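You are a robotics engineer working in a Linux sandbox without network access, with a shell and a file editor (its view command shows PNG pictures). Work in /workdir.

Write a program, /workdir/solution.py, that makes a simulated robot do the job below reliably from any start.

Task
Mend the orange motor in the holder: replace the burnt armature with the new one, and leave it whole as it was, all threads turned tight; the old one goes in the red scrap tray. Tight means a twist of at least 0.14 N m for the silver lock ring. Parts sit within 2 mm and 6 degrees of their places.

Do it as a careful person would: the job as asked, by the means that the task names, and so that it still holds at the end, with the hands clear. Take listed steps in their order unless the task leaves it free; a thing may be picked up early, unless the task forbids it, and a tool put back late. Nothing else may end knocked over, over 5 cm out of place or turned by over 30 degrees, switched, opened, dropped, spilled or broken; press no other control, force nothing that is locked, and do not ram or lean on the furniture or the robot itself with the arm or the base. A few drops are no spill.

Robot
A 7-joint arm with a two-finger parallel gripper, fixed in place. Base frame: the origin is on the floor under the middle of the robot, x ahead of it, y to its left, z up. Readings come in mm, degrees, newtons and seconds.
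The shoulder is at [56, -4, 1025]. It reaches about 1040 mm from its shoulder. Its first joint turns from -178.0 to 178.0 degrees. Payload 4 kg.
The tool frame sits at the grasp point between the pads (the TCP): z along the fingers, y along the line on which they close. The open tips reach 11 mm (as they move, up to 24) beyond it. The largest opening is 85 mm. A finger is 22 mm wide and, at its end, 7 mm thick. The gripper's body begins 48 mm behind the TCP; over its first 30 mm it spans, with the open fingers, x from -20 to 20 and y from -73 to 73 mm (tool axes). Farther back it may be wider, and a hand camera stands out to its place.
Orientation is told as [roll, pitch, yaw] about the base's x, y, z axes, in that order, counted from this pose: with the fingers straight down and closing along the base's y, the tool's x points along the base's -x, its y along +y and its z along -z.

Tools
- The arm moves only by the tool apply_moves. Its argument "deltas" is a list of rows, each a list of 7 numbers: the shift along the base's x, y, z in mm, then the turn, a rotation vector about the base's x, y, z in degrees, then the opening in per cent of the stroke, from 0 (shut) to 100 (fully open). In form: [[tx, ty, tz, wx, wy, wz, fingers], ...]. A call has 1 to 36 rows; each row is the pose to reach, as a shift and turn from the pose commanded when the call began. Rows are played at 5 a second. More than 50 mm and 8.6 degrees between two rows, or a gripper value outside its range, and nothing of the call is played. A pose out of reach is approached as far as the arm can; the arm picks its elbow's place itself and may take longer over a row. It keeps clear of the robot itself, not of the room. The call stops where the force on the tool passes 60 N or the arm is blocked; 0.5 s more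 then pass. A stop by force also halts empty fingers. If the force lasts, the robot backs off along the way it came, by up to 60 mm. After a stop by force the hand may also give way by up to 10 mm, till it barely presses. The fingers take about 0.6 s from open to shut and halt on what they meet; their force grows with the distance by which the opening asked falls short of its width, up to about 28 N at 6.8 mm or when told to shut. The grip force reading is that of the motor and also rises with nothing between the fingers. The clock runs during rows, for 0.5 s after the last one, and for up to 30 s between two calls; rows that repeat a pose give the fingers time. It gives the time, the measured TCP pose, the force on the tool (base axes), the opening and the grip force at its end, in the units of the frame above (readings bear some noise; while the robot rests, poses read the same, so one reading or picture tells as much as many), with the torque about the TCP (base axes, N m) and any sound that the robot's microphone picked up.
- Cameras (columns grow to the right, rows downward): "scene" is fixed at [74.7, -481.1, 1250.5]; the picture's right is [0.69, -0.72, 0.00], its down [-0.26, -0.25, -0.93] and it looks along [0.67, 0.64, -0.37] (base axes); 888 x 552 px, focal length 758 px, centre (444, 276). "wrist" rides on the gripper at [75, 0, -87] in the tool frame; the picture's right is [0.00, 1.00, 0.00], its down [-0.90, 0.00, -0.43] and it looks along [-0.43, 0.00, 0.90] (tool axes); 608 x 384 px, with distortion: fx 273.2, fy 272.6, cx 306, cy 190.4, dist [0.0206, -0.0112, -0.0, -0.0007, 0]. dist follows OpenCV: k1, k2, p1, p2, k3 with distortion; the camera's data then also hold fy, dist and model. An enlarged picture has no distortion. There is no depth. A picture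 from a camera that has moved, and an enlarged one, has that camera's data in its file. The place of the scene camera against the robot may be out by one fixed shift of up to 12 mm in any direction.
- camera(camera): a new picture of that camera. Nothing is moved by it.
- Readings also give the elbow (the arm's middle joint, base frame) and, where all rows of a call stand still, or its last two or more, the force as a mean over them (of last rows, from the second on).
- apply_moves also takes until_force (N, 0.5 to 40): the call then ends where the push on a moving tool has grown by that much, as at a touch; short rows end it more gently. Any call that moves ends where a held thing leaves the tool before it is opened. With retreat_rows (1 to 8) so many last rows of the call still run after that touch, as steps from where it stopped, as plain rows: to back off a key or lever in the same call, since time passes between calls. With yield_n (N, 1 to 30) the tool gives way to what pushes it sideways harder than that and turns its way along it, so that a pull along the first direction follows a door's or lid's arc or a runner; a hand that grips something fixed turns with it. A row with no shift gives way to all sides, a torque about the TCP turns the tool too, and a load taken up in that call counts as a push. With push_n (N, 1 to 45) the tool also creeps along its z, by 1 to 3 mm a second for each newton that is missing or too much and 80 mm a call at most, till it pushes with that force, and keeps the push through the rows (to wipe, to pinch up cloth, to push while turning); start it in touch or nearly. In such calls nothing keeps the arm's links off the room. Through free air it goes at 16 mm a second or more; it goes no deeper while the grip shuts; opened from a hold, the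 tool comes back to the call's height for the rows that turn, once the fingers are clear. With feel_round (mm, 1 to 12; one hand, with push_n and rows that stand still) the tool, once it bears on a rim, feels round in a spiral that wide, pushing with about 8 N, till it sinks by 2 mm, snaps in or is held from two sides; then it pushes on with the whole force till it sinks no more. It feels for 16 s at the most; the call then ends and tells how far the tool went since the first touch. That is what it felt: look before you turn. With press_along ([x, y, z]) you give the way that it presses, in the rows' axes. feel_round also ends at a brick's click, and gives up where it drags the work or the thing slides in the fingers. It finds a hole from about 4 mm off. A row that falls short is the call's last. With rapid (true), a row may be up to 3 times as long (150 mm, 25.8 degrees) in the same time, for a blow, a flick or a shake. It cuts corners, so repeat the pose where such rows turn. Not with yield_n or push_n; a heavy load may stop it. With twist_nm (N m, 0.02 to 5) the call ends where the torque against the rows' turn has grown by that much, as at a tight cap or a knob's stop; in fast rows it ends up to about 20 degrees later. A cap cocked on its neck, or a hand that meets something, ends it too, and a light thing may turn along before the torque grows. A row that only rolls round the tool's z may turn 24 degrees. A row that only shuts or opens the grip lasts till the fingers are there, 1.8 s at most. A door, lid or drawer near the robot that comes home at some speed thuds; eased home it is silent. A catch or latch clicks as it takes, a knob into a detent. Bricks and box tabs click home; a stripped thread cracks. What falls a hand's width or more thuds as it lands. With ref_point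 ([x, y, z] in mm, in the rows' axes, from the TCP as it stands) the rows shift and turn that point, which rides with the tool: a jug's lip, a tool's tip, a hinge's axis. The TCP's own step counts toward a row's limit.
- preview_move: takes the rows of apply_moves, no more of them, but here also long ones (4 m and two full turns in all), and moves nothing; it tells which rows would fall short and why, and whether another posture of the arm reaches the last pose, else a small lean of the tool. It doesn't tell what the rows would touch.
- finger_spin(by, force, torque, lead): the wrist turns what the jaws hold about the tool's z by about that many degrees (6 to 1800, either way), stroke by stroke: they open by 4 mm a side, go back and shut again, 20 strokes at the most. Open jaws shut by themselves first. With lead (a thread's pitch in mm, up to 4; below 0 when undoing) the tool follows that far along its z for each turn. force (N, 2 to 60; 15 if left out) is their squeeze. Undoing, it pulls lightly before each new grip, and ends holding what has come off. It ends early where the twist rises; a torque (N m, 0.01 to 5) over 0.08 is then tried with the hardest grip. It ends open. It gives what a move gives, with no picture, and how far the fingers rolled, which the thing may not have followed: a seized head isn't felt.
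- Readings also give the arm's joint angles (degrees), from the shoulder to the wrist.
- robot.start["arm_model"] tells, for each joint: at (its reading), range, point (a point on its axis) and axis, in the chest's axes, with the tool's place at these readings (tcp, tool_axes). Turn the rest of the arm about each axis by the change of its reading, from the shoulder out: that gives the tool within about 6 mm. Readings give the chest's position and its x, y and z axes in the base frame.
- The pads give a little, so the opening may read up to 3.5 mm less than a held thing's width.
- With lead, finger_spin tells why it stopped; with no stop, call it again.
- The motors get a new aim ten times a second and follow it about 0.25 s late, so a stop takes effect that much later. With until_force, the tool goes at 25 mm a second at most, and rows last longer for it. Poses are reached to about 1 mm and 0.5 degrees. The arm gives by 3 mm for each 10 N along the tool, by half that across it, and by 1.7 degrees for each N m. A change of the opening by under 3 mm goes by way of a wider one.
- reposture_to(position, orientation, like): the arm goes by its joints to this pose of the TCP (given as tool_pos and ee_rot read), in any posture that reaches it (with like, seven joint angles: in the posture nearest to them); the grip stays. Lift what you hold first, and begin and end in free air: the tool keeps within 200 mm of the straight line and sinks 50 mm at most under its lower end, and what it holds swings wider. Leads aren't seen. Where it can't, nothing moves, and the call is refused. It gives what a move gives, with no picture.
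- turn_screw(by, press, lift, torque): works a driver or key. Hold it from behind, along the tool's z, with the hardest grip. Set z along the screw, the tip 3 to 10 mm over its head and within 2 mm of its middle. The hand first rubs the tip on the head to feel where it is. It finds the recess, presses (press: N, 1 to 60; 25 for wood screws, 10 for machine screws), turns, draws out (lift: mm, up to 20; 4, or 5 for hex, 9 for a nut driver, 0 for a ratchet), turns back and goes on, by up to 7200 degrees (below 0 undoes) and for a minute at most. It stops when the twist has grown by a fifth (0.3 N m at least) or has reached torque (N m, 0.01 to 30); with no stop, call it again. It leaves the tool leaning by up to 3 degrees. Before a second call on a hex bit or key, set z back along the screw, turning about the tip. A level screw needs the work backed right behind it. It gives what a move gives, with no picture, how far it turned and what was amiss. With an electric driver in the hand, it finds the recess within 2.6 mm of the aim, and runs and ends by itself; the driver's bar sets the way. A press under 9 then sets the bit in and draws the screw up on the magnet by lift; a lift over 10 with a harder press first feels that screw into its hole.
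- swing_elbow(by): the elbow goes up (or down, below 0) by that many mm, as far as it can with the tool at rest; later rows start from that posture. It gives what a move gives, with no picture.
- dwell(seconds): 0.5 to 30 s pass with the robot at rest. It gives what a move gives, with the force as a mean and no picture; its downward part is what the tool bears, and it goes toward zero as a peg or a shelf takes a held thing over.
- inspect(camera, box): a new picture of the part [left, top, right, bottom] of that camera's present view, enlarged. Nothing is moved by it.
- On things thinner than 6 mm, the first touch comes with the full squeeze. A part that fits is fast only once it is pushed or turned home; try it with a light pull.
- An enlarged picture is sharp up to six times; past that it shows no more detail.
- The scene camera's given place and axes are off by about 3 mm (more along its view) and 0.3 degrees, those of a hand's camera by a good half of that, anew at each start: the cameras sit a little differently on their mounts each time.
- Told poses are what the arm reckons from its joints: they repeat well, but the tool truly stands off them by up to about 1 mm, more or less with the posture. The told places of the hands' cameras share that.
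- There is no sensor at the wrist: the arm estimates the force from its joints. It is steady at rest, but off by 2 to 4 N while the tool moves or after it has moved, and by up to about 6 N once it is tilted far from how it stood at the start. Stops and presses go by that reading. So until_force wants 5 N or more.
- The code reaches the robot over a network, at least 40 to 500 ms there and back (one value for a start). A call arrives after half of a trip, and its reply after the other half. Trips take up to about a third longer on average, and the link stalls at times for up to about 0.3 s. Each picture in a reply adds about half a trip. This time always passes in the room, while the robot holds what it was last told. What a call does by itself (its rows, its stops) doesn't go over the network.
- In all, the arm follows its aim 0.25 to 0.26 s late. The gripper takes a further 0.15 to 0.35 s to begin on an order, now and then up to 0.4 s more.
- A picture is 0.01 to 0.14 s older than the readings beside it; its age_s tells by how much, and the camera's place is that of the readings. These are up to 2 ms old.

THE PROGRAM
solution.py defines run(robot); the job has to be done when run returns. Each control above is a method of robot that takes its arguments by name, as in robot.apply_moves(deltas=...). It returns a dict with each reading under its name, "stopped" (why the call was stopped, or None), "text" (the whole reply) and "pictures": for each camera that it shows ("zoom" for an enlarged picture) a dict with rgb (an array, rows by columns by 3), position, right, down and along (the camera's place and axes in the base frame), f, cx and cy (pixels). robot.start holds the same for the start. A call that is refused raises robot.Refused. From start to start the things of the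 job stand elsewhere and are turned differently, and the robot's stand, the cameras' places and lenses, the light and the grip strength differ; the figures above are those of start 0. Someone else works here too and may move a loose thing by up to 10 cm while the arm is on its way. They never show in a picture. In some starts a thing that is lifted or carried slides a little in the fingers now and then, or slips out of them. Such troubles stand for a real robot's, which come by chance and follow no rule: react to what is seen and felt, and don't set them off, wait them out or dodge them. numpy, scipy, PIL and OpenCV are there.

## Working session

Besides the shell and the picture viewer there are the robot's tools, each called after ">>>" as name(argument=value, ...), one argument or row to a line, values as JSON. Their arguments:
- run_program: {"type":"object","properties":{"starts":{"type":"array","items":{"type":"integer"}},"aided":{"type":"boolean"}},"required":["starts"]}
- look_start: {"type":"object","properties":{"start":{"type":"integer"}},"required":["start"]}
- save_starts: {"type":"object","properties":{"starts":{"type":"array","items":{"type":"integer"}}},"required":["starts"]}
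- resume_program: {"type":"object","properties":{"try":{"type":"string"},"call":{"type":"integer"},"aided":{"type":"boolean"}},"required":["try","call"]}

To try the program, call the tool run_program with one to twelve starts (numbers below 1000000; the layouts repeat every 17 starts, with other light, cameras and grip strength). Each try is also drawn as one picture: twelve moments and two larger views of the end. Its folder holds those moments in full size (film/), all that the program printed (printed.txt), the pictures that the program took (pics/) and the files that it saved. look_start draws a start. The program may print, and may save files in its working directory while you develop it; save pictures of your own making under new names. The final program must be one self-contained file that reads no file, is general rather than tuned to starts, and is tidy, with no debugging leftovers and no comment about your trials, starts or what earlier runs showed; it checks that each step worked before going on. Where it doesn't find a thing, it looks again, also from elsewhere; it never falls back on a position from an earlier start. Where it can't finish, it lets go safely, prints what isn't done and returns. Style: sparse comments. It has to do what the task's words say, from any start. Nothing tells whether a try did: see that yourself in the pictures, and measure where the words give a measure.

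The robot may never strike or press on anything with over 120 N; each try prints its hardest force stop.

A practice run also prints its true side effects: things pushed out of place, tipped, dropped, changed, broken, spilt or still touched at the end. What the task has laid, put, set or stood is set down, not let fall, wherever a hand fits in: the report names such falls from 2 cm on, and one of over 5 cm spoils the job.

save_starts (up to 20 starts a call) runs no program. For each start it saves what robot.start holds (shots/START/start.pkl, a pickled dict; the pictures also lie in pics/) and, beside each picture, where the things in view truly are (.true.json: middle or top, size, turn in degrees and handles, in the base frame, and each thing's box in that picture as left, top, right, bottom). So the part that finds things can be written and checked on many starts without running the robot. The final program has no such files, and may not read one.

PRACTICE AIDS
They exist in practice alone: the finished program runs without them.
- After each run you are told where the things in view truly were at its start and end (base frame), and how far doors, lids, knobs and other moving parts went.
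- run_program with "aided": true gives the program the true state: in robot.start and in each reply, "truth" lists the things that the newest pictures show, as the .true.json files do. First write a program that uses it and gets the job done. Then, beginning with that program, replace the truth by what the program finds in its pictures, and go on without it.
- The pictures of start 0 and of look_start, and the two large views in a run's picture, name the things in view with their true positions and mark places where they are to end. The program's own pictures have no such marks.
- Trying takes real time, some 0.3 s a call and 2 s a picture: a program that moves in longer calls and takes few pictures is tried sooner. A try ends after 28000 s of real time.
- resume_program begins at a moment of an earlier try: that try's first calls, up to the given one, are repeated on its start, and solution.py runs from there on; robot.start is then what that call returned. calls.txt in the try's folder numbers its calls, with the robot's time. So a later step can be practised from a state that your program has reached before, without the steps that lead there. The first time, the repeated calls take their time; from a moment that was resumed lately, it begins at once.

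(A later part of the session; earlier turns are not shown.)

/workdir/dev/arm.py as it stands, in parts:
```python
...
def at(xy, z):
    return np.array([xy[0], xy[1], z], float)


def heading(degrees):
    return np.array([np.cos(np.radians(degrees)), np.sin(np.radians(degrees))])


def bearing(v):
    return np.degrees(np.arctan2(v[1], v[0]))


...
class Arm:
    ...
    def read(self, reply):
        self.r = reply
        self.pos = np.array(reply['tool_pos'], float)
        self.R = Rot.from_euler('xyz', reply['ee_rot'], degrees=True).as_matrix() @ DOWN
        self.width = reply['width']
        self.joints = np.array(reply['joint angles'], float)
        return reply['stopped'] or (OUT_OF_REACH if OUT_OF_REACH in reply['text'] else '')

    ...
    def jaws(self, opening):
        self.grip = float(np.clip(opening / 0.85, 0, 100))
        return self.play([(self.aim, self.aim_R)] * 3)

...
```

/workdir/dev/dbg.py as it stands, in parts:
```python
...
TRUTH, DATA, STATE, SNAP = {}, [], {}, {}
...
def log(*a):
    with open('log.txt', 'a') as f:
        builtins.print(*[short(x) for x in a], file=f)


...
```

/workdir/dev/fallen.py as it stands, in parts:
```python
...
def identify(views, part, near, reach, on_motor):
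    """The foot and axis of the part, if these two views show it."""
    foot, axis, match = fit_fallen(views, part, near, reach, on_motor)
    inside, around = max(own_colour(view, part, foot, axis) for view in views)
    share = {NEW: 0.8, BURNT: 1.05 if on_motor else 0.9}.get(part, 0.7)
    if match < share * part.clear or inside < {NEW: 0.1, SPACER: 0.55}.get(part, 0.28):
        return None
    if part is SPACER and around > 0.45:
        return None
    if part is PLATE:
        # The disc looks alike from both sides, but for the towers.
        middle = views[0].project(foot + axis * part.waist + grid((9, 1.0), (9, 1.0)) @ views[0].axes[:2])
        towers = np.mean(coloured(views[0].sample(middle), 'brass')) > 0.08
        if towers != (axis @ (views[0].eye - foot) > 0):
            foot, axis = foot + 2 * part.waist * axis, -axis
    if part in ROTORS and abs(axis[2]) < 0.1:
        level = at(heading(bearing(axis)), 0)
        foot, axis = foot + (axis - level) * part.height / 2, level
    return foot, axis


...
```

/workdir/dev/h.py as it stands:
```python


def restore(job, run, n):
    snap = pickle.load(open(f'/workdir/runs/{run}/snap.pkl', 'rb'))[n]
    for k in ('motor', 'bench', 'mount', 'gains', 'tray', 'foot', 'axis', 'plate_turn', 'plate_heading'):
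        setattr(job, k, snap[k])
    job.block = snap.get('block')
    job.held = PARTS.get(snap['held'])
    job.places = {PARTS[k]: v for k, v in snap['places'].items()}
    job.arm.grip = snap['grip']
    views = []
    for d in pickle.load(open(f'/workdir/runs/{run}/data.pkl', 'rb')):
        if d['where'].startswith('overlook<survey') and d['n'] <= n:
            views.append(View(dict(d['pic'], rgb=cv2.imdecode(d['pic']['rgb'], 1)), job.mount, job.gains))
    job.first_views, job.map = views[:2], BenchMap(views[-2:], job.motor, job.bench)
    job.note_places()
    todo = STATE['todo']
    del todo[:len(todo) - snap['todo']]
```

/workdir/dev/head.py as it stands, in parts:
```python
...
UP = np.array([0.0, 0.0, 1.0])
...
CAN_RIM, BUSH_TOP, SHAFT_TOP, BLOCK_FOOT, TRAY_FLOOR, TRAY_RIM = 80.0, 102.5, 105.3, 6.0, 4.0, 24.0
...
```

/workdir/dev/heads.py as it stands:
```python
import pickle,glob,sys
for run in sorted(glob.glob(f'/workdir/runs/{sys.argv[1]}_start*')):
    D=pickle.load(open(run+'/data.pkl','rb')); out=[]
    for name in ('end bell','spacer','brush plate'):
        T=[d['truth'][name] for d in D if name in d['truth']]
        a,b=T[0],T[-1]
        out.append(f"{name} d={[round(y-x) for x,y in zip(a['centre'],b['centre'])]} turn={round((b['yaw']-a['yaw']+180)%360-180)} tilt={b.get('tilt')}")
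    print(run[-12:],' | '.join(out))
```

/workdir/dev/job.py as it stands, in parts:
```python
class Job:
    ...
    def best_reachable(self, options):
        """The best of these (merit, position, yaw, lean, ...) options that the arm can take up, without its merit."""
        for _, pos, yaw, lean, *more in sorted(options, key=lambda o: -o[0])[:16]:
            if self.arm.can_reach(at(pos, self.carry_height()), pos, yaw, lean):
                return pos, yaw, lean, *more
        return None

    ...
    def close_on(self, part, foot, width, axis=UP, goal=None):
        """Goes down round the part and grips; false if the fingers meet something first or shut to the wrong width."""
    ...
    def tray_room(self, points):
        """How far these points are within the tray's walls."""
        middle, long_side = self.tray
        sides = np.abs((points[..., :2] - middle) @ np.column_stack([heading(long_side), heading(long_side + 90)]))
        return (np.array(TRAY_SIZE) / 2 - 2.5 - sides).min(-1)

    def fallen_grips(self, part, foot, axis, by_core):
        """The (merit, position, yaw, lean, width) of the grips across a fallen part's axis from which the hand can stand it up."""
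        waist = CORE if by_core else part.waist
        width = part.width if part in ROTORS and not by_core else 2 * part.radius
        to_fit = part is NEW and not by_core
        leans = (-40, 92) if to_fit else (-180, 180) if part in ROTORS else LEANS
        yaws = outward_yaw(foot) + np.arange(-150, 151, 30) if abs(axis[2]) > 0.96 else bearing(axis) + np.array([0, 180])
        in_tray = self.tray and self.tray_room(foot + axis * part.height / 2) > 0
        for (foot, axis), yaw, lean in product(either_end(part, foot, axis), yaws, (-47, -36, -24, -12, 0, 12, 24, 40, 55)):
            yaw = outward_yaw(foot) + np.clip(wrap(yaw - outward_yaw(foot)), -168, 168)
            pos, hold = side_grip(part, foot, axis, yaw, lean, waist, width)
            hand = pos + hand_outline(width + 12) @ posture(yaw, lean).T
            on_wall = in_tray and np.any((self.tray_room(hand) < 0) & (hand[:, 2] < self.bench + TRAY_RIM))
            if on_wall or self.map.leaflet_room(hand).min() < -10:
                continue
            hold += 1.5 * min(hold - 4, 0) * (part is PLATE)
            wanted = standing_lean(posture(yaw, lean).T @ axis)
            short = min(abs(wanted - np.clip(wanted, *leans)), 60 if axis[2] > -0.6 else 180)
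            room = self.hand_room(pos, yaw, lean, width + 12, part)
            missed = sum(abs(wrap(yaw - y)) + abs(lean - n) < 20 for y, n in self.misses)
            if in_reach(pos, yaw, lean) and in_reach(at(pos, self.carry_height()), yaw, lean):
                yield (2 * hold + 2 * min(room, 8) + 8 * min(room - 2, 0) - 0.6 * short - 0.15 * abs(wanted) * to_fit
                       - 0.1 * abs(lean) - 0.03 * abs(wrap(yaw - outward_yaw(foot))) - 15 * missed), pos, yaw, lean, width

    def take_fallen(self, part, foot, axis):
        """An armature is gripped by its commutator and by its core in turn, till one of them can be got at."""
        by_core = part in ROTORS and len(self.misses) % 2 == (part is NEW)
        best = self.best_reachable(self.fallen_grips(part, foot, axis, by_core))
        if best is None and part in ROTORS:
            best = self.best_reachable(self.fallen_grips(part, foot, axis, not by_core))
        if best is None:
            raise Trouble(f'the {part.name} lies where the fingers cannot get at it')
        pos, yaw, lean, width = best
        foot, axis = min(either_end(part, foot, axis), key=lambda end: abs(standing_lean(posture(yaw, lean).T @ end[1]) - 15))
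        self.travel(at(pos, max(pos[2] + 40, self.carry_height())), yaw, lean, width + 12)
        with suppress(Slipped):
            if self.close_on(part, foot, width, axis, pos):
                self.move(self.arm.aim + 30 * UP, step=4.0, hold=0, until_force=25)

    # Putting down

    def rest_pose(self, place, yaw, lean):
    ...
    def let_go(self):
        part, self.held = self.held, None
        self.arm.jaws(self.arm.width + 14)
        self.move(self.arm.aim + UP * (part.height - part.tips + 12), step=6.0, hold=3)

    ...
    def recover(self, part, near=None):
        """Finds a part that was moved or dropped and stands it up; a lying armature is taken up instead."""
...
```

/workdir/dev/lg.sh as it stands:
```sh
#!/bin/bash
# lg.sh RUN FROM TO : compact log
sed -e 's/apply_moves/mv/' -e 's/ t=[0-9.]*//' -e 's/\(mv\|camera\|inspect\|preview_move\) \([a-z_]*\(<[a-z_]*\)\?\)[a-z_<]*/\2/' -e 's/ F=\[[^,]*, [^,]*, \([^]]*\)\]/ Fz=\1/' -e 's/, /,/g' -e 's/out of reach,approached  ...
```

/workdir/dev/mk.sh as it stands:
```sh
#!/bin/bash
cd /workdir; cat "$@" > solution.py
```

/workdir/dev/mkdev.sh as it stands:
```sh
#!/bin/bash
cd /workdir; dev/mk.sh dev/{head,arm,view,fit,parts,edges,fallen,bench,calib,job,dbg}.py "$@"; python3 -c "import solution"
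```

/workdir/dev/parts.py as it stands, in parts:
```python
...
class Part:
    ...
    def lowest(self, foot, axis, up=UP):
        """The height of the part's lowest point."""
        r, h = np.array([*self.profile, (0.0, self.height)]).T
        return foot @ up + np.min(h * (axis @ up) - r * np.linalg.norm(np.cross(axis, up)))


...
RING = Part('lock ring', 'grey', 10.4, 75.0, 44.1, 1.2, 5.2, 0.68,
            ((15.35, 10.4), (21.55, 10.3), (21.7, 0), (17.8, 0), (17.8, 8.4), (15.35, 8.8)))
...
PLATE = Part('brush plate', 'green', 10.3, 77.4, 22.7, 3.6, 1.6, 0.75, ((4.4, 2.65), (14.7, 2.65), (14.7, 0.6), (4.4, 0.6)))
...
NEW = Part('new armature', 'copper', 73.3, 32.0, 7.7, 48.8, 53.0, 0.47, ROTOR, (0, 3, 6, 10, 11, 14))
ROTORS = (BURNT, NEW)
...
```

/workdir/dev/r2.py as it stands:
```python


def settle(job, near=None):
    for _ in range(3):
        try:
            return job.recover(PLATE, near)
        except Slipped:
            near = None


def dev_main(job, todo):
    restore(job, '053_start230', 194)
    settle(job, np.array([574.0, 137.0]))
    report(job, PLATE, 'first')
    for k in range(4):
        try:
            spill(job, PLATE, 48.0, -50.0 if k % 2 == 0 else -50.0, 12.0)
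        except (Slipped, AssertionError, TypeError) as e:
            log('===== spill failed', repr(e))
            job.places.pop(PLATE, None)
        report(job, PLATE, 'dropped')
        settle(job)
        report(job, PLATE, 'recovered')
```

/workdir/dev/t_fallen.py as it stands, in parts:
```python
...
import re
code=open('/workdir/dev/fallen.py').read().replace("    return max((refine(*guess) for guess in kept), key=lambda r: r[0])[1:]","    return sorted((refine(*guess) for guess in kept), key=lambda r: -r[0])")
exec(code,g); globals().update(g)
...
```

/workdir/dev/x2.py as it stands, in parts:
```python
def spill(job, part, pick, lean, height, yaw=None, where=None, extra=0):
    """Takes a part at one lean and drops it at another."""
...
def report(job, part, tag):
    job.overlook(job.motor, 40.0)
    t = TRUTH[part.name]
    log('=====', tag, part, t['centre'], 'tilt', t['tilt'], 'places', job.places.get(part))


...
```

```bash
cd /workdir; for f in dev/job_0*.py; do echo $f; grep -A9 "def roll_over" $f | grep -n "jaws\|grip"; done; grep -A12 "def roll_over" dev/job_029.py; grep -n "roll_over\|let_go" runs/02[2-6]*/log.txt | cut -c1-260 | head -20; grep -n -B3 -A3 "roll_over" runs/029_start24/log.txt | cut -c1-300 | head -30
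```

```text
dev/job_018.py
dev/job_029.py
6:        arm.jaws(arm.width - 1.5)
dev/job_032.py
dev/job_043.py
dev/job_050.py
dev/job_052.py
dev/job_053.py
    def roll_over(self):
        """With a flat part's rim on the bench, draws the hand round that point so that the part turns in the fingers toward its foot."""
        arm, radius = self.arm, self.held.radius
        axis = arm.R @ self.axis
        away, first = -at(heading(bearing(axis)), 0), np.arcsin(axis[2])
        arm.jaws(arm.width - 1.5)
        arc = [radius * (away * (np.sin(a) - np.sin(first)) + UP * (np.cos(a) - np.cos(first))) for a in np.linspace(first, 0.7, 16)]
        arm.play([(arm.aim + shift - 1.5 * UP, arm.aim_R) for shift in arc])

    def let_go(self):
        part, self.held = self.held, None
        self.arm.jaws(self.arm.width + 14)
        self.move(self.arm.aim + UP * (part.height - part.tips + 12), step=6.0, hold=3)
runs/022_start120/log.txt:53:39 t=446.4 apply_moves let_go<park<recover [lock ring] pos=[560.1, -101.0, 795.8] rot=[0.5, 62.0, -148.6] F=[0.0, 1.0, -1.2] w=58.1 q=[-84, 85, -65, 121, 156, 7, -59] MOVED lock ring [582.0, -88.0, 765.0] yaw -76.0 tilt 180
runs/022_start120/log.txt:54:40 t=448.8 apply_moves let_go<park<recover [lock ring] pos=[559.9, -100.8, 816.5] rot=[0.5, 62.0, -148.6] F=[-0.3, 1.4, -1.6] w=58.1 q=[-84, 82, -66, 121, 154, 7, -60]
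runs/022_start120/log.txt:84:61 t=517.4 apply_moves let_go<park<recover [lock ring] pos=[560.5, -125.3, 786.6] rot=[0.2, 55.8, -89.0] F=[-1.0, 1.1, 0.2] w=58.4 q=[-27, 72, 24, 62, 122, -101, -28] MOVED lock ring [560.0, -109.0, 782.0] yaw 1.0 tilt 90
runs/022_start120/log.txt:85:62 t=519.7 apply_moves let_go<park<recover [lock ring] pos=[560.7, -124.8, 807.3] rot=[0.2, 55.8, -89.0] F=[-1.1, 1.6, 0.9] w=58.4 q=[-27, 69, 24, 62, 122, -102, -29]
runs/022_start120/log.txt:121:90 t=593.4 apply_moves let_go<park<recover [lock ring] pos=[658.8, 81.5, 787.6] rot=[0.0, -35.2, 75.9] F=[-1.5, 0.3, -0.8] w=58.4 q=[-13, 55, -7, 81, 139, -49, 114] MOVED lock ring [660.0, 83.0, 765.0] yaw -140.0 tilt 180
runs/022_start120/log.txt:122:91 t=595.7 apply_moves let_go<park<recover [lock ring] pos=[659.2, 81.5, 808.7] rot=[0.0, -35.2, 75.9] F=[1.0, 0.8, -1.5] w=58.4 q=[-13, 53, -6, 81, 140, -51, 112]
runs/022_start120/log.txt:165:124 t=680.5 apply_moves let_go<park<recover [lock ring] pos=[502.1, 80.3, 793.4] rot=[0.0, -34.8, 60.7] F=[-0.6, 0.3, -0.4] w=58.4 q=[-19, 40, -10, 122, 102, -28, 147] MOVED lock ring [517.0, 117.0, 765.0] yaw 37.0 tilt 180
runs/022_start120/log.txt:166:125 t=682.8 apply_moves let_go<park<recover [lock ring] pos=[501.7, 80.3, 815.1] rot=[0.0, -34.8, 60.8] F=[-1.4, 2.0, -0.1] w=58.4 q=[-18, 37, -8, 122, 107, -30, 140]
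runs/022_start120/log.txt:207:156 t=764.9 apply_moves let_go<park<recover [lock ring] pos=[502.3, 80.3, 792.8] rot=[-0.2, -35.0, 61.0] F=[-0.7, -0.1, 0.2] w=58.4 q=[4, 42, 23, 123, 93, -48, 152] MOVED lock ring [520.0, 117.0, 765.0] yaw -152.0 tilt 180
runs/022_start120/log.txt:208:157 t=767.2 apply_moves let_go<park<recover [lock ring] pos=[502.3, 80.3, 813.8] rot=[-0.2, -35.0, 61.0] F=[-1.8, 0.2, -1.7] w=58.4 q=[5, 38, 23, 123, 97, -48, 147]
runs/022_start120/log.txt:249:188 t=846.1 apply_moves let_go<park<recover [lock ring] pos=[501.9, 79.9, 793.7] rot=[0.0, -35.1, 60.9] F=[-0.6, -0.5, 0.4] w=58.4 q=[17, 47, 42, 124, 90, -62, 152] MOVED lock ring [518.0, 112.0, 765.0] yaw 18.0 tilt 180
runs/022_start120/log.txt:250:189 t=848.5 apply_moves let_go<park<recover [lock ring] pos=[501.9, 79.9, 814.1] rot=[0.0, -35.1, 60.9] F=[-0.9, 1.7, 0.7] w=58.1 q=[18, 43, 43, 124, 94, -62, 148]
runs/022_start120/log.txt:291:220 t=929.1 apply_moves let_go<park<recover [lock ring] pos=[503.0, 81.1, 794.1] rot=[-0.2, -35.2, 61.0] F=[-0.8, 0.3, -1.2] w=58.1 q=[17, 46, 42, 124, 90, -62, 152] MOVED lock ring [522.0, 114.0, 765.0] yaw -175.0 tilt 180
runs/022_start120/log.txt:292:221 t=931.4 apply_moves let_go<park<recover [lock ring] pos=[502.6, 80.8, 814.8] rot=[-0.2, -35.2, 61.0] F=[-2.3, 0.2, -0.2] w=58.1 q=[18, 43, 43, 124, 93, -62, 149]
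runs/022_start120/log.txt:333:252 t=1012.3 apply_moves let_go<park<recover [lock ring] pos=[502.3, 79.6, 793.8] rot=[0.0, -35.1, 60.7] F=[-1.4, 1.7, -0.3] w=58.1 q=[18, 47, 43, 124, 90, -63, 152] MOVED lock ring [519.0, 112.0, 765.0] yaw -7.0 tilt 180
runs/022_start120/log.txt:334:253 t=1014.6 apply_moves let_go<park<recover [lock ring] pos=[501.9, 79.7, 814.9] rot=[0.0, -35.1, 60.7] F=[-0.6, 0.2, -2.1] w=58.1 q=[18, 44, 44, 124, 93, -62, 148]
runs/023_start120/log.txt:60:43 t=465.6 apply_moves let_go<park<recover [lock ring] pos=[517.3, -81.7, 784.7] rot=[-0.1, -43.7, 61.0] F=[-1.6, 0.8, 0.5] w=58.1 q=[-61, 57, -37, 106, -24, 32, -60]
runs/023_start120/log.txt:61:44 t=467.9 apply_moves let_go<park<recover [lock ring] pos=[517.0, -81.5, 805.3] rot=[-0.1, -43.7, 61.0] F=[0.6, 1.4, -1.9] w=58.1 q=[-62, 55, -38, 107, -25, 34, -62]
runs/026_start120/log.txt:134:108 t=551.7 apply_moves roll_over<park<recover [brush plate] pos=[505.0, -65.7, 785.4] rot=[0.0, 61.8, -103.8] F=[-1.6, 0.5, -1.3] w=29.0 q=[-70, 77, -51, 92, -6, 53, 119] HELD brush plate [0.0, -0.1, 24.2] tilt 94
runs/026_start120/log.txt:135:109 t=555.8 apply_moves roll_over<park<recover [brush plate] pos=[502.9, -74.6, 782.6] rot=[0.1, 62.0, -103.7] F=[-2.0, 1.7, 2.5] w=29.0 q=[-70, 78, -50, 90, -6, 55, 119] HELD brush plate [2.7, -0.7, 21.2] tilt 55
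312-220 t=523.4 apply_moves park<recover<install [brush plate] pos=[747.1, -35.0, 803.7] rot=[0.0, 55.7, -139.9] F=[-1.5, 3.0, 0.4] w=29.2 q=[-34, 61, -20, 88, -79, 34, 137] HELD brush plate [-2.6, -0.1, 22.3] tilt 112
313-221 t=527.1 apply_moves lower_to<park<recover<install [brush plate] pos=[747.4, -35.1, 787.1] rot=[0.2, 56.1, -139.6] F=[-2.7, 2.0, 5.6] w=29.2 q=[-34, 64, -21, 87, -81, 33, 140] HELD brush plate [-2.7, 0.3, 23.0] tilt 112
314-   > lower_to [] -0.93
315:222 t=529.4 apply_moves roll_over<park<recover<install [brush plate] pos=[747.3, -35.2, 787.2] rot=[0.2, 56.1, -139.6] F=[-1.5, 1.4, -0.3] w=28.1 q=[-34, 64, -21, 87, -81, 33, 141] HELD brush plate [-2.8, -4.1, 35.6] tilt 180
316:223 t=533.4 apply_moves roll_over<park<recover<install [brush plate] pos=[738.2, -42.3, 782.6] rot=[0.2, 56.2, -140.0] F=[2.1, 5.5, 6.1] w=28.1 q=[-36, 64, -21, 89, -82, 33, 143] HELD brush plate [8.6, -3.4, 44.4] tilt 180
317-224 t=535.6 apply_moves let_go<park<recover<install [brush plate] pos=[738.0, -42.6, 782.6] rot=[0.0, 56.5, -140.1] F=[-0.4, 3.3, -0.3] w=42.1 q=[-36, 64, -21, 89, -82, 33, 143]
318-225 t=537.7 apply_moves let_go<park<recover<install [brush plate] pos=[735.4, -44.4, 796.7] rot=[-0.1, 56.0, -140.2] F=[-0.8, 2.0, 0.1] w=42.1 q=[-36, 62, -21, 90, -80, 34, 141]
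319-226 t=540.5 apply_moves rise<travel<hover_by<examine<recover<install [brush plate] pos=[735.8, -44.6, 915.6] rot=[0.0, 55.9, -140.2] F=[-2.6, 2.0, -0.2] w=42.1 q=[-34, 48, -17, 89, -70, 39, 121]
--
371-267 t=631.9 apply_moves park<recover<install [brush plate] pos=[617.2, 197.1, 801.2] rot=[0.0, -43.9, 55.1] F=[-0.9, 1.8, 1.6] w=29.2 q=[-16, 51, -28, 108, -98, 15, -28] HELD brush plate [-8.5, -0.0, 20.9] tilt 81
372-268 t=635.7 apply_moves lower_to<park<recover<install [brush plate] pos=[617.5, 197.5, 784.9] rot=[0.0, -43.9, 55.2] F=[-1.7, 2.4, 0.5] w=29.2 q=[-14, 53, -25, 108, -103, 17, -22] !! stopped in row 15: TOUCH HELD brush plate [-7.6, -0.0, 21.1] tilt 81
373-   > lower_to [] -0.72
374:269 t=637.1 apply_moves roll_over<park<recover<install [brush plate] pos=[617.7, 197.4, 784.9] rot=[0.0, -43.9, 55.2] F=[-1.2, 2.4, 0.3] w=29.2 q=[-14, 53, -25, 108, -103, 17, -22] HELD brush plate [-7.6, 0.2, 21.1] tilt 81
375:270 t=641.0 apply_moves roll_over<park<recover<install [brush plate] pos=[614.3, 193.1, 784.6] rot=[-0.1, -44.6, 55.3] F=[1.9, 4.6, 6.4] w=29.2 q=[-14, 53, -24, 109, -105, 19, -20] HELD brush plate [-8.6, 0.0, 20.6] tilt 78
376-271 t=643.2 apply_moves let_go<park<recover<install [brush plate] pos=[614.1, 193.0, 784.6] rot=[-0.1, -44.6, 55.3] F=[0.0, 1.5, -0.8] w=42.9 q=[-14, 53, -24, 109, -105, 19, -20] MOVED brush plate [636.0, 236.0, 766.0] yaw -32.0 tilt 144
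377-272 t=645.4 apply_moves let_go<park<recover<install [brush plate] pos=[612.3, 189.9, 798.0] rot=[0.0, -43.7, 54.9] F=[-0.2, 0.2, -0.7] w=42.9 q=[-16, 51, -26, 110, -100, 16, -25]
378-273 t=648.1 apply_moves rise<travel<hover_by<examine<recover<install [brush plate] pos=[611.7, 190.0, 915.6] rot=[-0.1, -43.6, 54.9] F=[1.2, 2.9, -1.1] w=42.9 q=[-10, 34, -17, 107, -66, 26, -70]
```

```bash
cd /workdir && python3 - <<'E'
p='/workdir/dev/job.py'
s=open(p).read()
def rep(a,b):
    global s
    assert s.count(a)==1,a
    s=s.replace(a,b)
rep("def fallen_grips(self, part, foot, axis, by_core):","def fallen_grips(self, part, foot, axis, in_tray, by_core):")
rep('''        in_tray = self.tray and self.tray_room(foot + axis * part.height / 2) > 0
        for (foot''','''        for (foot''')
rep('''        by_core = part in ROTORS and len(self.misses) % 2 == (part is NEW)
        best = self.best_reachable(self.fallen_grips(part, foot, axis, by_core))
        if best is None and part in ROTORS:
            best = self.best_reachable(self.fallen_grips(part, foot, axis, not by_core))
''','''        in_tray = bool(self.tray) and self.tray_room(foot + axis * part.height / 2) > 0
        afloat = part.lowest(foot, axis) - self.bench - TRAY_FLOOR * in_tray
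        foot = foot - UP * afloat * (abs(afloat) < 3)
        by_core = part in ROTORS and len(self.misses) % 2 == (part is NEW)
        best = self.best_reachable(self.fallen_grips(part, foot, axis, in_tray, by_core))
        if best is None and part in ROTORS:
            best = self.best_reachable(self.fallen_grips(part, foot, axis, in_tray, not by_core))
''')
rep('''            if self.close_on(part, foot, width, axis, pos):
''','''            if self.close_on(part, foot, width, axis, pos):
                if part is PLATE and axis[2] < -0.6:
                    # Only a light grip lets it swivel when it is rolled over.
                    self.arm.jaws(self.arm.width - 1.5)
''')
open(p,'w').write(s)
E
cat > dev/r2.py <<'E'


def settle(job, near=None):
    for _ in range(2):
        try:
            return job.recover(PLATE, near)
        except Slipped:
            near = None


def dev_main(job, todo):
    global TRIES
    TRIES = 2
    restore(job, '053_start230', 194)
    settle(job, np.array([574.0, 137.0]))
    report(job, PLATE, 'first')
    for k in range(2):
        try:
            spill(job, PLATE, -45.0, 62.0, 5.0)
        except (Slipped, AssertionError, TypeError) as e:
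            log('===== spill failed', repr(e))
            job.places.pop(PLATE, None)
        report(job, PLATE, 'dropped')
        settle(job, np.array(TRUTH[PLATE.name]['centre'][:2]))
        report(job, PLATE, 'recovered')
E
bash dev/mkdev.sh dev/h.py dev/x2.py dev/r2.py; cat > dev/lg3.sh <<'E'
r=${1:-$(ls /workdir/runs | tail -1)}; echo $r; bash /workdir/dev/lg.sh $r 0 999 400 | grep "=====\|identify\|roll_over\|left the\|lower_to<\|let_go.*MOVED\|take_fallen<recover\|FAILED\|Trouble" | grep -v swing_elbow | sed -e 's/ q=\[[^]]*\]//' -e 's/stopped in row//' -e 's/\[brush plate\]//' -e 's/brush plate//g' | cut -c1-190
E
```

```text
(no output)
```

>>> resume_program(
  try="053_start230",
  call=194,
  aided=true,
)

```text
start 230: the program ran to its end; ended at 709 s after 124 calls; force stops 0; side effects: none; picture: runs/056_start230/film.png
truly, at the start (base frame, mm): new armature middle [711.0, -13.0, 802.0], turned -73.0 degrees; blue end bell middle [630.0, 5.0, 851.0], turned -90.0 degrees; silver lock ring middle [630.0, 5.0, 840.0], turned -90.0 degrees; red scrap tray top [610.0, -230.0, 764.0], turned -93.0 degrees; motor leaflet middle [644.0, 390.0, 893.0], turned -90.0 degrees; beech block middle [711.0, -13.0, 770.0], turned -65.0 degrees
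truly, at the end (base frame, mm): new armature middle [630.0, 5.0, 829.0], turned -71.0 degrees; green brush plate middle [531.0, -76.0, 765.0], turned 83.0 degrees; cream shaft spacer middle [700.0, 75.0, 764.0], turned -45.0 degrees; blue end bell middle [610.0, -95.0, 771.0], turned -150.0 degrees; silver lock ring middle [690.0, -104.0, 765.0], turned 29.0 degrees; burnt armature middle [611.0, -221.0, 775.0], turned 176.0 degrees; red scrap tray top [610.0, -231.0, 764.0], turned -93.0 degrees; beech block middle [711.0, -13.0, 770.0], turned -65.0 degrees; red scrap tray middle [610.0, -231.0, 772.0], turned -93.0 degrees; insulating tape middle [795.0, -90.0, 769.0], turned 90.0 degrees
truly, parts that move: flat parts box lid turns from 0 (shut) to 170 (open) degrees: -0 at the start, -0 to -0 on the way, -0 at the end
```

```bash
cd /workdir; bash dev/lg3.sh
```

```text
056_start230
   > identify [''] [[574.31,136.44,771.71],[-0.04,-0.03,-1.0]]
15 take_fallen<recover  pos=[582.1,128.6,786.4] rot=[-0.1,-35.9,135.1] Fz=1.5 w=29.1 HELD  [3.7,0.5,23.8] tilt 179
16 take_fallen<recover  pos=[582.0,128.8,816.5] rot=[-0.1,-35.9,135.1] Fz=0.6 w=29.1 HELD  [3.3,-0.1,24.1] tilt 179
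27 lower_to<park  pos=[534.3,-60.5,782.5] rot=[-0.1,61.8,-134.3] Fz=0.1 w=29.1 !!  14: TOUCH HELD  [4.2,-0.2,23.6] tilt 85
28 roll_over<park  pos=[529.4,-65.2,780.5] rot=[0.0,62.2,-134.2] Fz=5.6 w=29.1 HELD  [5.6,-0.1,22.5] tilt 62
29 let_go<park  pos=[529.3,-65.3,780.5] rot=[-0.1,62.3,-134.2] Fz=0.8 w=43.2 MOVED  [539.0,-54.0,765.0] yaw 84.0 tilt 0
   > identify [''] [[538.26,-54.1,759.99],[-0.01,-0.04,1.0]]
===== first  [539.0,-54.0,765.0] tilt 0 places [538.26,-54.17]
===== dropped  [557.0,-48.0,765.0] tilt 0 places None
   > identify [''] [[555.97,-48.45,759.86],[0.06,0.01,1.0]]
===== recovered  [557.0,-48.0,765.0] tilt 0 places [556.04,-48.6]
===== dropped  [534.0,-73.0,765.0] tilt 180 places None
   > identify [''] [[532.69,-73.89,771.32],[0.09,0.06,-0.99]]
100 take_fallen<recover  pos=[540.0,-74.7,786.1] rot=[0.0,-12.1,171.8] Fz=-0.8 w=29.6 HELD  [-2.4,0.3,22.1] tilt 180
101 take_fallen<recover  pos=[540.1,-75.1,816.0] rot=[0.0,-12.1,171.8] Fz=-1.2 w=29.6 HELD  [-2.6,-0.1,22.0] tilt 180
111 lower_to<park  pos=[537.0,-67.8,784.8] rot=[0.2,61.9,-134.1] Fz=2.3 w=29.6 !!  14: TOUCH HELD  [-1.5,-0.3,22.3] tilt 110
112 roll_over<park  pos=[527.4,-78.3,782.4] rot=[0.5,62.1,-133.9] Fz=5.1 w=29.1 HELD  [2.7,-0.3,20.9] tilt 70
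113 let_go<park  pos=[527.5,-77.9,780.6] rot=[-0.5,62.1,-134.4] Fz=1.2 w=42.8 MOVED  [531.0,-76.0,765.0] yaw 83.0 tilt 0
   > identify [''] [[529.62,-76.78,757.88],[0.02,0.07,1.0]]
===== recovered  [531.0,-76.0,765.0] tilt 0 places [529.77,-76.4]
```

```bash
cd /workdir; python3 - <<'E'
def rep(a,b):
    global s
    assert s.count(a)==1,a
    s=s.replace(a,b)
p='/workdir/dev/job.py'
s=open(p).read()
rep("if part is PLATE and axis[2] < -0.6:","if part in (PLATE, RING) and axis[2] < -0.6:")
rep("away, first = -at(heading(bearing(axis)), 0), np.arcsin(axis[2])","away, first = -1.2 * at(heading(bearing(axis)), 0), np.arcsin(axis[2])")
open(p,'w').write(s)
p='/workdir/dev/fallen.py'
s=open(p).read()
rep("# The disc looks alike from both sides, but for the towers.","# The disc looks alike from both sides, but for the towers; a steep one leans on them.")
rep('''        if towers != (axis @ (views[0].eye - foot) > 0):
''','''        reversed_axis = axis[2] > 0 if abs(axis[2]) < 0.6 else towers != (axis @ (views[0].eye - foot) > 0)
        if reversed_axis:
''')
open(p,'w').write(s)
E
cat > dev/r2.py <<'E'


def settle(job, part, near=None):
    for _ in range(2):
        try:
            return job.recover(part, near)
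        except Slipped:
            near = None


def dev_main(job, todo):
    global TRIES
    TRIES = 2
    restore(job, '053_start230', 194)
    settle(job, PLATE, np.array([574.0, 137.0]))
    report(job, PLATE, 'first')
    for k in range(2):
        try:
            spill(job, RING, -47.0, 62.0, 5.0)
        except (Slipped, AssertionError, TypeError) as e:
            log('===== spill failed', repr(e))
            job.places.pop(RING, None)
        report(job, RING, 'dropped')
        settle(job, RING, np.array(TRUTH[RING.name]['centre'][:2]))
        report(job, RING, 'recovered')
E
bash dev/mkdev.sh dev/h.py dev/x2.py dev/r2.py
```

```text
(no output)
```

>>> resume_program(
  try="053_start230",
  call=194,
  aided=true,
)

```text
start 230: the program ran to its end; ended at 789 s after 151 calls; force stops 0; side effects: none; picture: runs/057_start230/film.png
truly, at the start (base frame, mm): new armature middle [711.0, -13.0, 802.0], turned -73.0 degrees; blue end bell middle [630.0, 5.0, 851.0], turned -90.0 degrees; silver lock ring middle [630.0, 5.0, 840.0], turned -90.0 degrees; red scrap tray top [610.0, -230.0, 764.0], turned -93.0 degrees; motor leaflet middle [644.0, 390.0, 893.0], turned -90.0 degrees; beech block middle [711.0, -13.0, 770.0], turned -65.0 degrees
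truly, at the end (base frame, mm): new armature middle [630.0, 5.0, 829.0], turned -71.0 degrees; green brush plate middle [539.0, -54.0, 765.0], turned 86.0 degrees; cream shaft spacer middle [700.0, 75.0, 764.0], turned -45.0 degrees; blue end bell middle [610.0, -95.0, 771.0], turned -150.0 degrees; silver lock ring middle [549.0, 66.0, 765.0], turned -118.0 degrees; burnt armature middle [611.0, -221.0, 775.0], turned 176.0 degrees; red scrap tray top [610.0, -231.0, 764.0], turned -93.0 degrees; beech block middle [711.0, -13.0, 770.0], turned -65.0 degrees; red scrap tray middle [610.0, -231.0, 772.0], turned -93.0 degrees; insulating tape middle [795.0, -90.0, 769.0], turned 90.0 degrees
truly, parts that move: flat parts box lid turns from 0 (shut) to 170 (open) degrees: -0 at the start, -0 to -0 on the way, -0 at the end
```

```bash
cd /workdir; bash dev/lg3.sh
```

```text
057_start230
   > identify [''] [[574.36,136.45,771.66],[-0.04,-0.01,-1.0]]
15 take_fallen<recover  pos=[582.0,129.2,786.8] rot=[-0.1,-35.9,135.3] Fz=1.4 w=29.1 HELD  [4.3,-0.6,23.8] tilt 179
16 take_fallen<recover  pos=[582.0,128.8,816.6] rot=[-0.1,-35.8,135.3] Fz=1.1 w=29.1 HELD  [3.3,-0.2,24.2] tilt 179
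27 lower_to<park  pos=[534.0,-60.9,781.7] rot=[0.0,62.0,-134.1] Fz=0.5 w=29.1 !!  14: TOUCH HELD  [5.0,-0.3,23.7] tilt 85
28 roll_over<park  pos=[529.2,-65.9,780.4] rot=[0.0,62.6,-134.1] Fz=6.9 w=29.1 HELD  [5.9,-0.4,23.0] tilt 66
29 let_go<park  pos=[529.1,-66.0,780.4] rot=[0.0,62.6,-134.2] Fz=1.3 w=43.2 MOVED  [539.0,-54.0,765.0] yaw 86.0 tilt 0
   > identify [''] [[538.57,-55.18,759.09],[-0.06,0.02,1.0]]
===== first  [539.0,-54.0,765.0] tilt 0 places [538.5,-55.1]
===== dropped lock ring [532.0,72.0,765.0] tilt 180 places None
   > identify ['lock ring'] [[531.29,71.99,770.77],[-0.02,-0.04,-1.0]]
72 take_fallen<recover [lock ring] pos=[524.4,79.6,782.9] rot=[-0.3,55.0,128.8] Fz=-0.5 w=44.0 HELD lock ring [-8.5,-1.1,19.0] tilt 180
73 take_fallen<recover [lock ring] pos=[524.4,79.7,812.7] rot=[-0.2,55.0,128.8] Fz=-1.3 w=44.0 HELD lock ring [-8.7,-0.3,18.5] tilt 180
87 lower_to<park [lock ring] pos=[536.4,67.3,790.1] rot=[-0.2,-43.8,-43.9] Fz=-0.4 w=44.0 !!  13: TOUCH HELD lock ring [-9.3,0.6,18.8] tilt 82
88 roll_over<park [lock ring] pos=[525.4,78.2,783.7] rot=[-0.2,-43.9,-43.9] Fz=-0.4 w=44.0 HELD lock ring [-9.7,-0.0,17.2] tilt 42
89 let_go<park [lock ring] pos=[525.4,78.2,783.7] rot=[-0.2,-43.9,-43.9] Fz=-0.9 w=58.4 MOVED lock ring [537.0,69.0,765.0] yaw 103.0 tilt 0
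   > identify ['lock ring'] [[536.14,68.11,759.18],[-0.0,0.02,1.0]]
===== recovered lock ring [537.0,69.0,765.0] tilt 0 places [535.84,68.41]
===== dropped lock ring [559.0,83.0,782.0] tilt 90 places None
   > identify ['lock ring'] [[560.69,86.99,782.21],[-0.48,-0.88,0.01]]
130 take_fallen<recover [lock ring] pos=[549.3,66.6,820.0] rot=[0.2,39.9,-118.6] Fz=1.6 w=44.0 HELD lock ring [9.8,-0.8,18.6] tilt 90
143 lower_to<park [lock ring] pos=[545.5,68.6,786.9] rot=[0.2,-37.5,-44.1] Fz=1.1 w=44.0 !!  14: TOUCH HELD lock ring [8.1,0.5,17.6] tilt 4
144 let_go<park [lock ring] pos=[545.6,68.7,787.0] rot=[0.2,-37.5,-44.1] Fz=0.7 w=58.0 MOVED lock ring [549.0,66.0,765.0] yaw -118.0 tilt 0
===== recovered lock ring [549.0,66.0,765.0] tilt 0 places [547.77,65.74]
```

```bash
cd /workdir && cp dev/job.py dev/job_057.py; cat dev/x4.py; diff dev/x4.py dev/x6.py
```

```text
RNG = None
_play = Arm.play


def _dropping_play(self, poses, settled=False, **options):
    global RNG
    job = STATE['job']
    RNG = RNG or np.random.default_rng(int(np.asarray(job.robot.start['pictures']['wrist']['rgb'], int).sum()))
    names = [f.name for f in traceback.extract_stack()]
    if job.held and 'move' in names and 'recover' not in names and len(poses) > 3 and STATE.get("drops", 0) < 4 and RNG.random() < 0.15:
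        STATE['drops'] = STATE.get('drops', 0) + 1
        k = int(RNG.integers(1, len(poses) - 1))
        rows = self.rows((poses + poses[-1:] * 2)[:k + 3])
        for row in rows[k:]:
            row[6] = float((self.width + 8) / 0.85)
        log('===== DROP', job.held, names[names.index('mend') + 1:-2], poses[k][0] - at(job.motor, job.bench))
        self.read(self.robot.apply_moves(deltas=rows))
        self.forget_aim()
        self.grip = (self.width + 2) / 0.85
        return 'the held thing left the tool'
    return _play(self, poses, settled, **options)


Arm.play = _dropping_play
10a11,12
>     if 'victims' not in STATE:
>         STATE['victims'] = [[BURNT, PLATE], [BURNT, NEW], [PLATE, NEW], [BURNT, PLATE, RING]][RNG.integers(4)]
12,13c14,15
<     if job.held and 'move' in names and 'recover' not in names and len(poses) > 3 and STATE.get("drops", 0) < 4 and RNG.random() < 0.15:
<         STATE['drops'] = STATE.get('drops', 0) + 1
---
>     if job.held in STATE['victims'] and 'move' in names and 'recover' not in names and len(poses) > 3 and RNG.random() < (0.15 if 'rise' in names else 0.6):
>         STATE['victims'].remove(job.held)
```

```bash
cd /workdir && sed -i 's/STATE.get("drops", 0) < 4 and RNG.random() < 0.15/STATE.get("drops", 0) < 2 and RNG.random() < 0.08/' dev/x4.py && bash dev/mkdev.sh dev/x4.py
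```

```text
(no output)
```

>>> run_program(
  starts=[121,500,501,502,503,504,505],
  aided=true,
)

```text
start 121: the program ran to its end; ended at 836 s after 323 calls; force stops 0; side effects: none; picture: runs/058_start121/film.png
truly, at the start (base frame, mm): new armature middle [605.0, 8.0, 802.0], turned -119.0 degrees; blue end bell middle [580.0, 105.0, 851.0], turned -90.0 degrees; silver lock ring middle [580.0, 105.0, 840.0], turned -90.0 degrees; red scrap tray top [560.0, -130.0, 764.0], turned -93.0 degrees; motor leaflet middle [584.0, 442.0, 893.0], turned -89.0 degrees; beech block middle [605.0, 8.0, 770.0], turned -111.0 degrees
truly, at the end (base frame, mm): new armature middle [580.0, 105.0, 829.0], turned -109.0 degrees; blue end bell middle [580.0, 105.0, 851.0], turned -93.0 degrees; silver lock ring middle [580.0, 105.0, 840.0], turned -105.0 degrees; burnt armature middle [561.0, -125.0, 775.0], turned 179.0 degrees; red scrap tray top [560.0, -130.0, 764.0], turned -93.0 degrees; beech block middle [605.0, 8.0, 770.0], turned -111.0 degrees; red scrap tray middle [560.0, -130.0, 772.0], turned -93.0 degrees; insulating tape middle [745.0, 10.0, 769.0], turned 90.0 degrees; motor leaflet middle [584.0, 442.0, 893.0], turned -89.0 degrees
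truly, parts that move: flat parts box lid turns from 0 (shut) to 170 (open) degrees: -0 at the start, -0 to -0 on the way, -0 at the end

start 500: the program ran to its end; ended at 855 s after 353 calls; force stops 0; side effects: none; picture: runs/058_start500/film.png
truly, at the start (base frame, mm): new armature middle [748.0, 34.0, 802.0], turned -115.0 degrees; blue end bell middle [680.0, 105.0, 851.0], turned -90.0 degrees; silver lock ring middle [680.0, 105.0, 840.0], turned -90.0 degrees; red scrap tray top [660.0, -130.0, 764.0], turned -93.0 degrees; red scrap tray middle [660.0, -130.0, 772.0], turned -93.0 degrees
truly, at the end (base frame, mm): new armature middle [680.0, 105.0, 829.0], turned -107.0 degrees; blue end bell middle [680.0, 105.0, 851.0], turned -91.0 degrees; silver lock ring middle [680.0, 105.0, 840.0], turned 155.0 degrees; burnt armature middle [661.0, -122.0, 775.0], turned 176.0 degrees; red scrap tray top [660.0, -130.0, 764.0], turned -93.0 degrees; beech block middle [748.0, 34.0, 770.0], turned -107.0 degrees; red scrap tray middle [660.0, -130.0, 772.0], turned -93.0 degrees; insulating tape middle [845.0, 10.0, 769.0], turned 90.0 degrees; motor leaflet middle [674.0, 463.0, 893.0], turned -91.0 degrees
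truly, parts that move: flat parts box lid turns from 0 (shut) to 170 (open) degrees: -0 at the start, -0 to -0 on the way, -0 at the end

start 501: the program ran to its end; ended at 736 s after 291 calls; force stops 0; side effects: none; picture: runs/058_start501/film.png
truly, at the start (base frame, mm): new armature middle [684.0, -71.0, 802.0], turned -70.0 degrees; blue end bell middle [630.0, 5.0, 851.0], turned -90.0 degrees; silver lock ring middle [630.0, 5.0, 840.0], turned -90.0 degrees; red scrap tray top [610.0, -230.0, 764.0], turned -93.0 degrees; beech block middle [684.0, -71.0, 770.0], turned -62.0 degrees; red scrap tray middle [610.0, -230.0, 772.0], turned -93.0 degrees
truly, at the end (base frame, mm): new armature middle [630.0, 5.0, 829.0], turned -69.0 degrees; blue end bell middle [630.0, 5.0, 851.0], turned -89.0 degrees; silver lock ring middle [630.0, 5.0, 840.0], turned -103.0 degrees; burnt armature middle [610.0, -223.0, 775.0], turned 177.0 degrees; red scrap tray top [610.0, -230.0, 764.0], turned -93.0 degrees; beech block middle [683.0, -70.0, 770.0], turned -62.0 degrees; red scrap tray middle [610.0, -230.0, 772.0], turned -93.0 degrees; motor leaflet middle [631.0, 336.0, 893.0], turned -91.0 degrees; insulating tape middle [795.0, -90.0, 769.0], turned 90.0 degrees
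truly, parts that move: flat parts box lid turns from 0 (shut) to 170 (open) degrees: -0 at the start, -0 to -0 on the way, -0 at the end

start 502: the program ran to its end; ended at 720 s after 291 calls; force stops 0; side effects: none; picture: runs/058_start502/film.png
truly, at the start (base frame, mm): new armature middle [711.0, -13.0, 802.0], turned -73.0 degrees; blue end bell middle [630.0, 5.0, 851.0], turned -90.0 degrees; silver lock ring middle [630.0, 5.0, 840.0], turned -90.0 degrees; red scrap tray top [610.0, -230.0, 764.0], turned -93.0 degrees; motor leaflet middle [644.0, 390.0, 893.0], turned -90.0 degrees
truly, at the end (base frame, mm): new armature middle [630.0, 5.0, 829.0], turned -99.0 degrees; blue end bell middle [630.0, 5.0, 851.0], turned -90.0 degrees; silver lock ring middle [630.0, 5.0, 840.0], turned -124.0 degrees; burnt armature middle [611.0, -221.0, 775.0], turned 177.0 degrees; red scrap tray top [610.0, -230.0, 764.0], turned -93.0 degrees; beech block middle [711.0, -13.0, 770.0], turned -65.0 degrees; red scrap tray middle [610.0, -230.0, 772.0], turned -93.0 degrees; insulating tape middle [795.0, -90.0, 769.0], turned 90.0 degrees
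truly, parts that move: flat parts box lid turns from 0 (shut) to 170 (open) degrees: -0 at the start, -0 to -0 on the way, -0 at the end

start 503: the program ran to its end; ended at 827 s after 291 calls; force stops 0; side effects: none; picture: runs/058_start503/film.png
truly, at the start (base frame, mm): new armature middle [441.0, -504.0, 802.0], turned -109.0 degrees; blue end bell middle [378.0, -442.0, 851.0], turned -135.0 degrees; silver lock ring middle [378.0, -442.0, 840.0], turned -135.0 degrees; red scrap tray top [198.0, -594.0, 764.0], turned -138.0 degrees; red scrap tray middle [198.0, -594.0, 772.0], turned -138.0 degrees; beech block middle [441.0, -504.0, 770.0], turned -101.0 degrees
truly, at the end (base frame, mm): new armature middle [378.0, -442.0, 829.0], turned -90.0 degrees; blue end bell middle [378.0, -442.0, 851.0], turned -135.0 degrees; silver lock ring middle [378.0, -442.0, 840.0], turned -101.0 degrees; burnt armature middle [213.0, -592.0, 775.0], turned 126.0 degrees; red scrap tray top [197.0, -595.0, 764.0], turned -138.0 degrees; beech block middle [441.0, -504.0, 770.0], turned -101.0 degrees; red scrap tray middle [197.0, -595.0, 772.0], turned -138.0 degrees; insulating tape middle [428.0, -626.0, 769.0], turned 45.0 degrees; motor leaflet middle [655.0, -164.0, 893.0], turned -135.0 degrees
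truly, parts that move: flat parts box lid turns from 0 (shut) to 170 (open) degrees: -0 at the start, -0 to -0 on the way, -0 at the end

start 504: the program ran to its end; ended at 744 s after 302 calls; force stops 0; side effects: none; picture: runs/058_start504/film.png
truly, at the start (base frame, mm): new armature middle [731.0, -76.0, 802.0], turned -83.0 degrees; blue end bell middle [680.0, 5.0, 851.0], turned -90.0 degrees; silver lock ring middle [680.0, 5.0, 840.0], turned -90.0 degrees; red scrap tray top [660.0, -230.0, 764.0], turned -93.0 degrees; red scrap tray middle [660.0, -230.0, 772.0], turned -93.0 degrees; beech block middle [731.0, -76.0, 770.0], turned -75.0 degrees
truly, at the end (base frame, mm): new armature middle [680.0, 5.0, 829.0], turned -84.0 degrees; blue end bell middle [680.0, 5.0, 851.0], turned -90.0 degrees; silver lock ring middle [680.0, 5.0, 840.0], turned 4.0 degrees; burnt armature middle [656.0, -220.0, 775.0], turned 177.0 degrees; red scrap tray top [660.0, -230.0, 764.0], turned -93.0 degrees; beech block middle [731.0, -75.0, 770.0], turned -75.0 degrees; red scrap tray middle [660.0, -230.0, 772.0], turned -93.0 degrees; insulating tape middle [845.0, -90.0, 769.0], turned 90.0 degrees
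truly, parts that move: flat parts box lid turns from 0 (shut) to 170 (open) degrees: -0 at the start, -0 to -0 on the way, -0 at the end

start 505: the program ran to its end; ended at 772 s after 328 calls; force stops 0; side effects: none; picture: runs/058_start505/film.png
truly, at the start (base frame, mm): new armature middle [571.0, -64.0, 802.0], turned -123.0 degrees; blue end bell middle [630.0, 5.0, 851.0], turned -90.0 degrees; silver lock ring middle [630.0, 5.0, 840.0], turned -90.0 degrees; red scrap tray top [610.0, -230.0, 764.0], turned -93.0 degrees; red scrap tray middle [610.0, -230.0, 772.0], turned -93.0 degrees; beech block middle [571.0, -64.0, 770.0], turned -115.0 degrees
truly, at the end (base frame, mm): new armature middle [630.0, 5.0, 829.0], turned -111.0 degrees; blue end bell middle [630.0, 5.0, 851.0], turned -105.0 degrees; silver lock ring middle [630.0, 5.0, 840.0], turned -11.0 degrees; burnt armature middle [609.0, -227.0, 775.0], turned 174.0 degrees; red scrap tray top [610.0, -230.0, 764.0], turned -93.0 degrees; beech block middle [570.0, -64.0, 770.0], turned -115.0 degrees; red scrap tray middle [610.0, -230.0, 772.0], turned -93.0 degrees; insulating tape middle [795.0, -90.0, 769.0], turned 90.0 degrees; motor leaflet middle [633.0, 366.0, 893.0], turned -91.0 degrees
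truly, parts that move: flat parts box lid turns from 0 (shut) to 170 (open) degrees: -0 at the start, -0 to -0 on the way, -0 at the end
```

```bash
cd /workdir; python3 dev/heads.py 058; for d in runs/058_*; do echo $d $(tail -1 $d/log.txt | cut -c1-80); grep "DROP\|identify.*\[\[\|back_off \[\]" $d/log.txt | cut -c1-150; done
```

```text
058_start121 end bell d=[0, 0, 0] turn=-3 tilt=0 | spacer d=[0, 0, 0] turn=-8 tilt=0 | brush plate d=[0, -1, 0] turn=0 tilt=0
058_start500 end bell d=[0, 0, 0] turn=-1 tilt=0 | spacer d=[0, 0, 0] turn=-1 tilt=0 | brush plate d=[0, 0, 0] turn=-11 tilt=0
058_start501 end bell d=[0, 0, 0] turn=1 tilt=0 | spacer d=[0, 0, 0] turn=2 tilt=0 | brush plate d=[0, 0, 0] turn=3 tilt=0
058_start502 end bell d=[0, 0, 0] turn=0 tilt=0 | spacer d=[0, 0, 0] turn=2 tilt=0 | brush plate d=[0, 0, 0] turn=0 tilt=0
058_start503 end bell d=[0, 0, 0] turn=0 tilt=0 | spacer d=[0, 0, 0] turn=-5 tilt=0 | brush plate d=[0, 0, 0] turn=0 tilt=0
058_start504 end bell d=[0, 0, 0] turn=0 tilt=0 | spacer d=[0, 0, 0] turn=7 tilt=0 | brush plate d=[0, 0, 0] turn=0 tilt=0
058_start505 end bell d=[0, 0, 0] turn=-15 tilt=0 | spacer d=[0, 0, 0] turn=-3 tilt=0 | brush plate d=[0, 0, 0] turn=0 tilt=0
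runs/058_start121 DONE
===== DROP brush plate ['install', 'take_from_bench', 'move'] [101.4, -210.0, 43.38]
   > identify ['brush plate'] [[682.0, -104.2, 757.63], [0.06, 0.0, 1.0]]
===== DROP brush plate ['install', 'take_from_bench', 'move'] [102.44, -209.81, 43.35]
   > identify ['brush plate'] [[681.46, -103.13, 758.95], [-0.04, 0.02, 1.0]]
runs/058_start500 DONE
===== DROP brush plate ['install', 'fit_in', 'move'] [0.17, 0.65, 136.47]
===== DROP lock ring ['install', 'fit_in', 'travel', 'move'] [-5.78, -13.89, 145.3]
   > identify ['lock ring'] [[625.86, 2.8, 772.62], [0.03, -0.01, -1.0]]
   > identify ['lock ring'] [[590.26, 18.21, 784.07], [0.64, -0.77, -0.0]]
runs/058_start501 DONE
===== DROP new armature ['install', 'fit_in', 'travel', 'rise', 'move'] [54.74, -75.88, 155.78]
===== DROP brush plate ['install', 'fit_in', 'move'] [0.17, -0.64, 135.64]
runs/058_start502 DONE
===== DROP new armature ['install', 'fit_in', 'travel', 'rise', 'move'] [81.2, -18.47, 144.41]
===== DROP new armature ['install', 'fit_in', 'move'] [-0.73, 0.64, 158.12]
runs/058_start503 DONE
===== DROP new armature ['install', 'fit_in', 'travel', 'rise', 'move'] [62.88, -62.73, 156.24]
===== DROP spacer ['install', 'fit_in', 'travel', 'move'] [0.26, -0.36, 146.65]
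runs/058_start504 DONE
   > identify ['brush plate'] [[589.83, -36.76, 759.66], [-0.03, 0.03, 1.0]]
===== DROP new armature ['install', 'fit_in', 'travel', 'move'] [0.21, 0.0, 167.63]
===== DROP spacer ['install', 'take_from_bench', 'move'] [-59.46, 79.43, 37.37]
   > identify ['spacer'] [[619.29, 82.74, 761.6], [0.01, 0.0, 1.0]]
runs/058_start505 DONE
   > identify ['end bell'] [[724.87, 44.32, 761.27], [-0.0, -0.0, 1.0]]
===== DROP new armature ['install', 'take_from_bench', 'move'] [-58.51, -69.39, 86.94]
===== DROP end bell ['install', 'fit_in', 'travel', 'rise', 'move'] [94.87, 39.93, 80.74]
   > identify ['end bell'] [[720.78, 45.54, 760.61], [0.0, -0.0, 1.0]]
```

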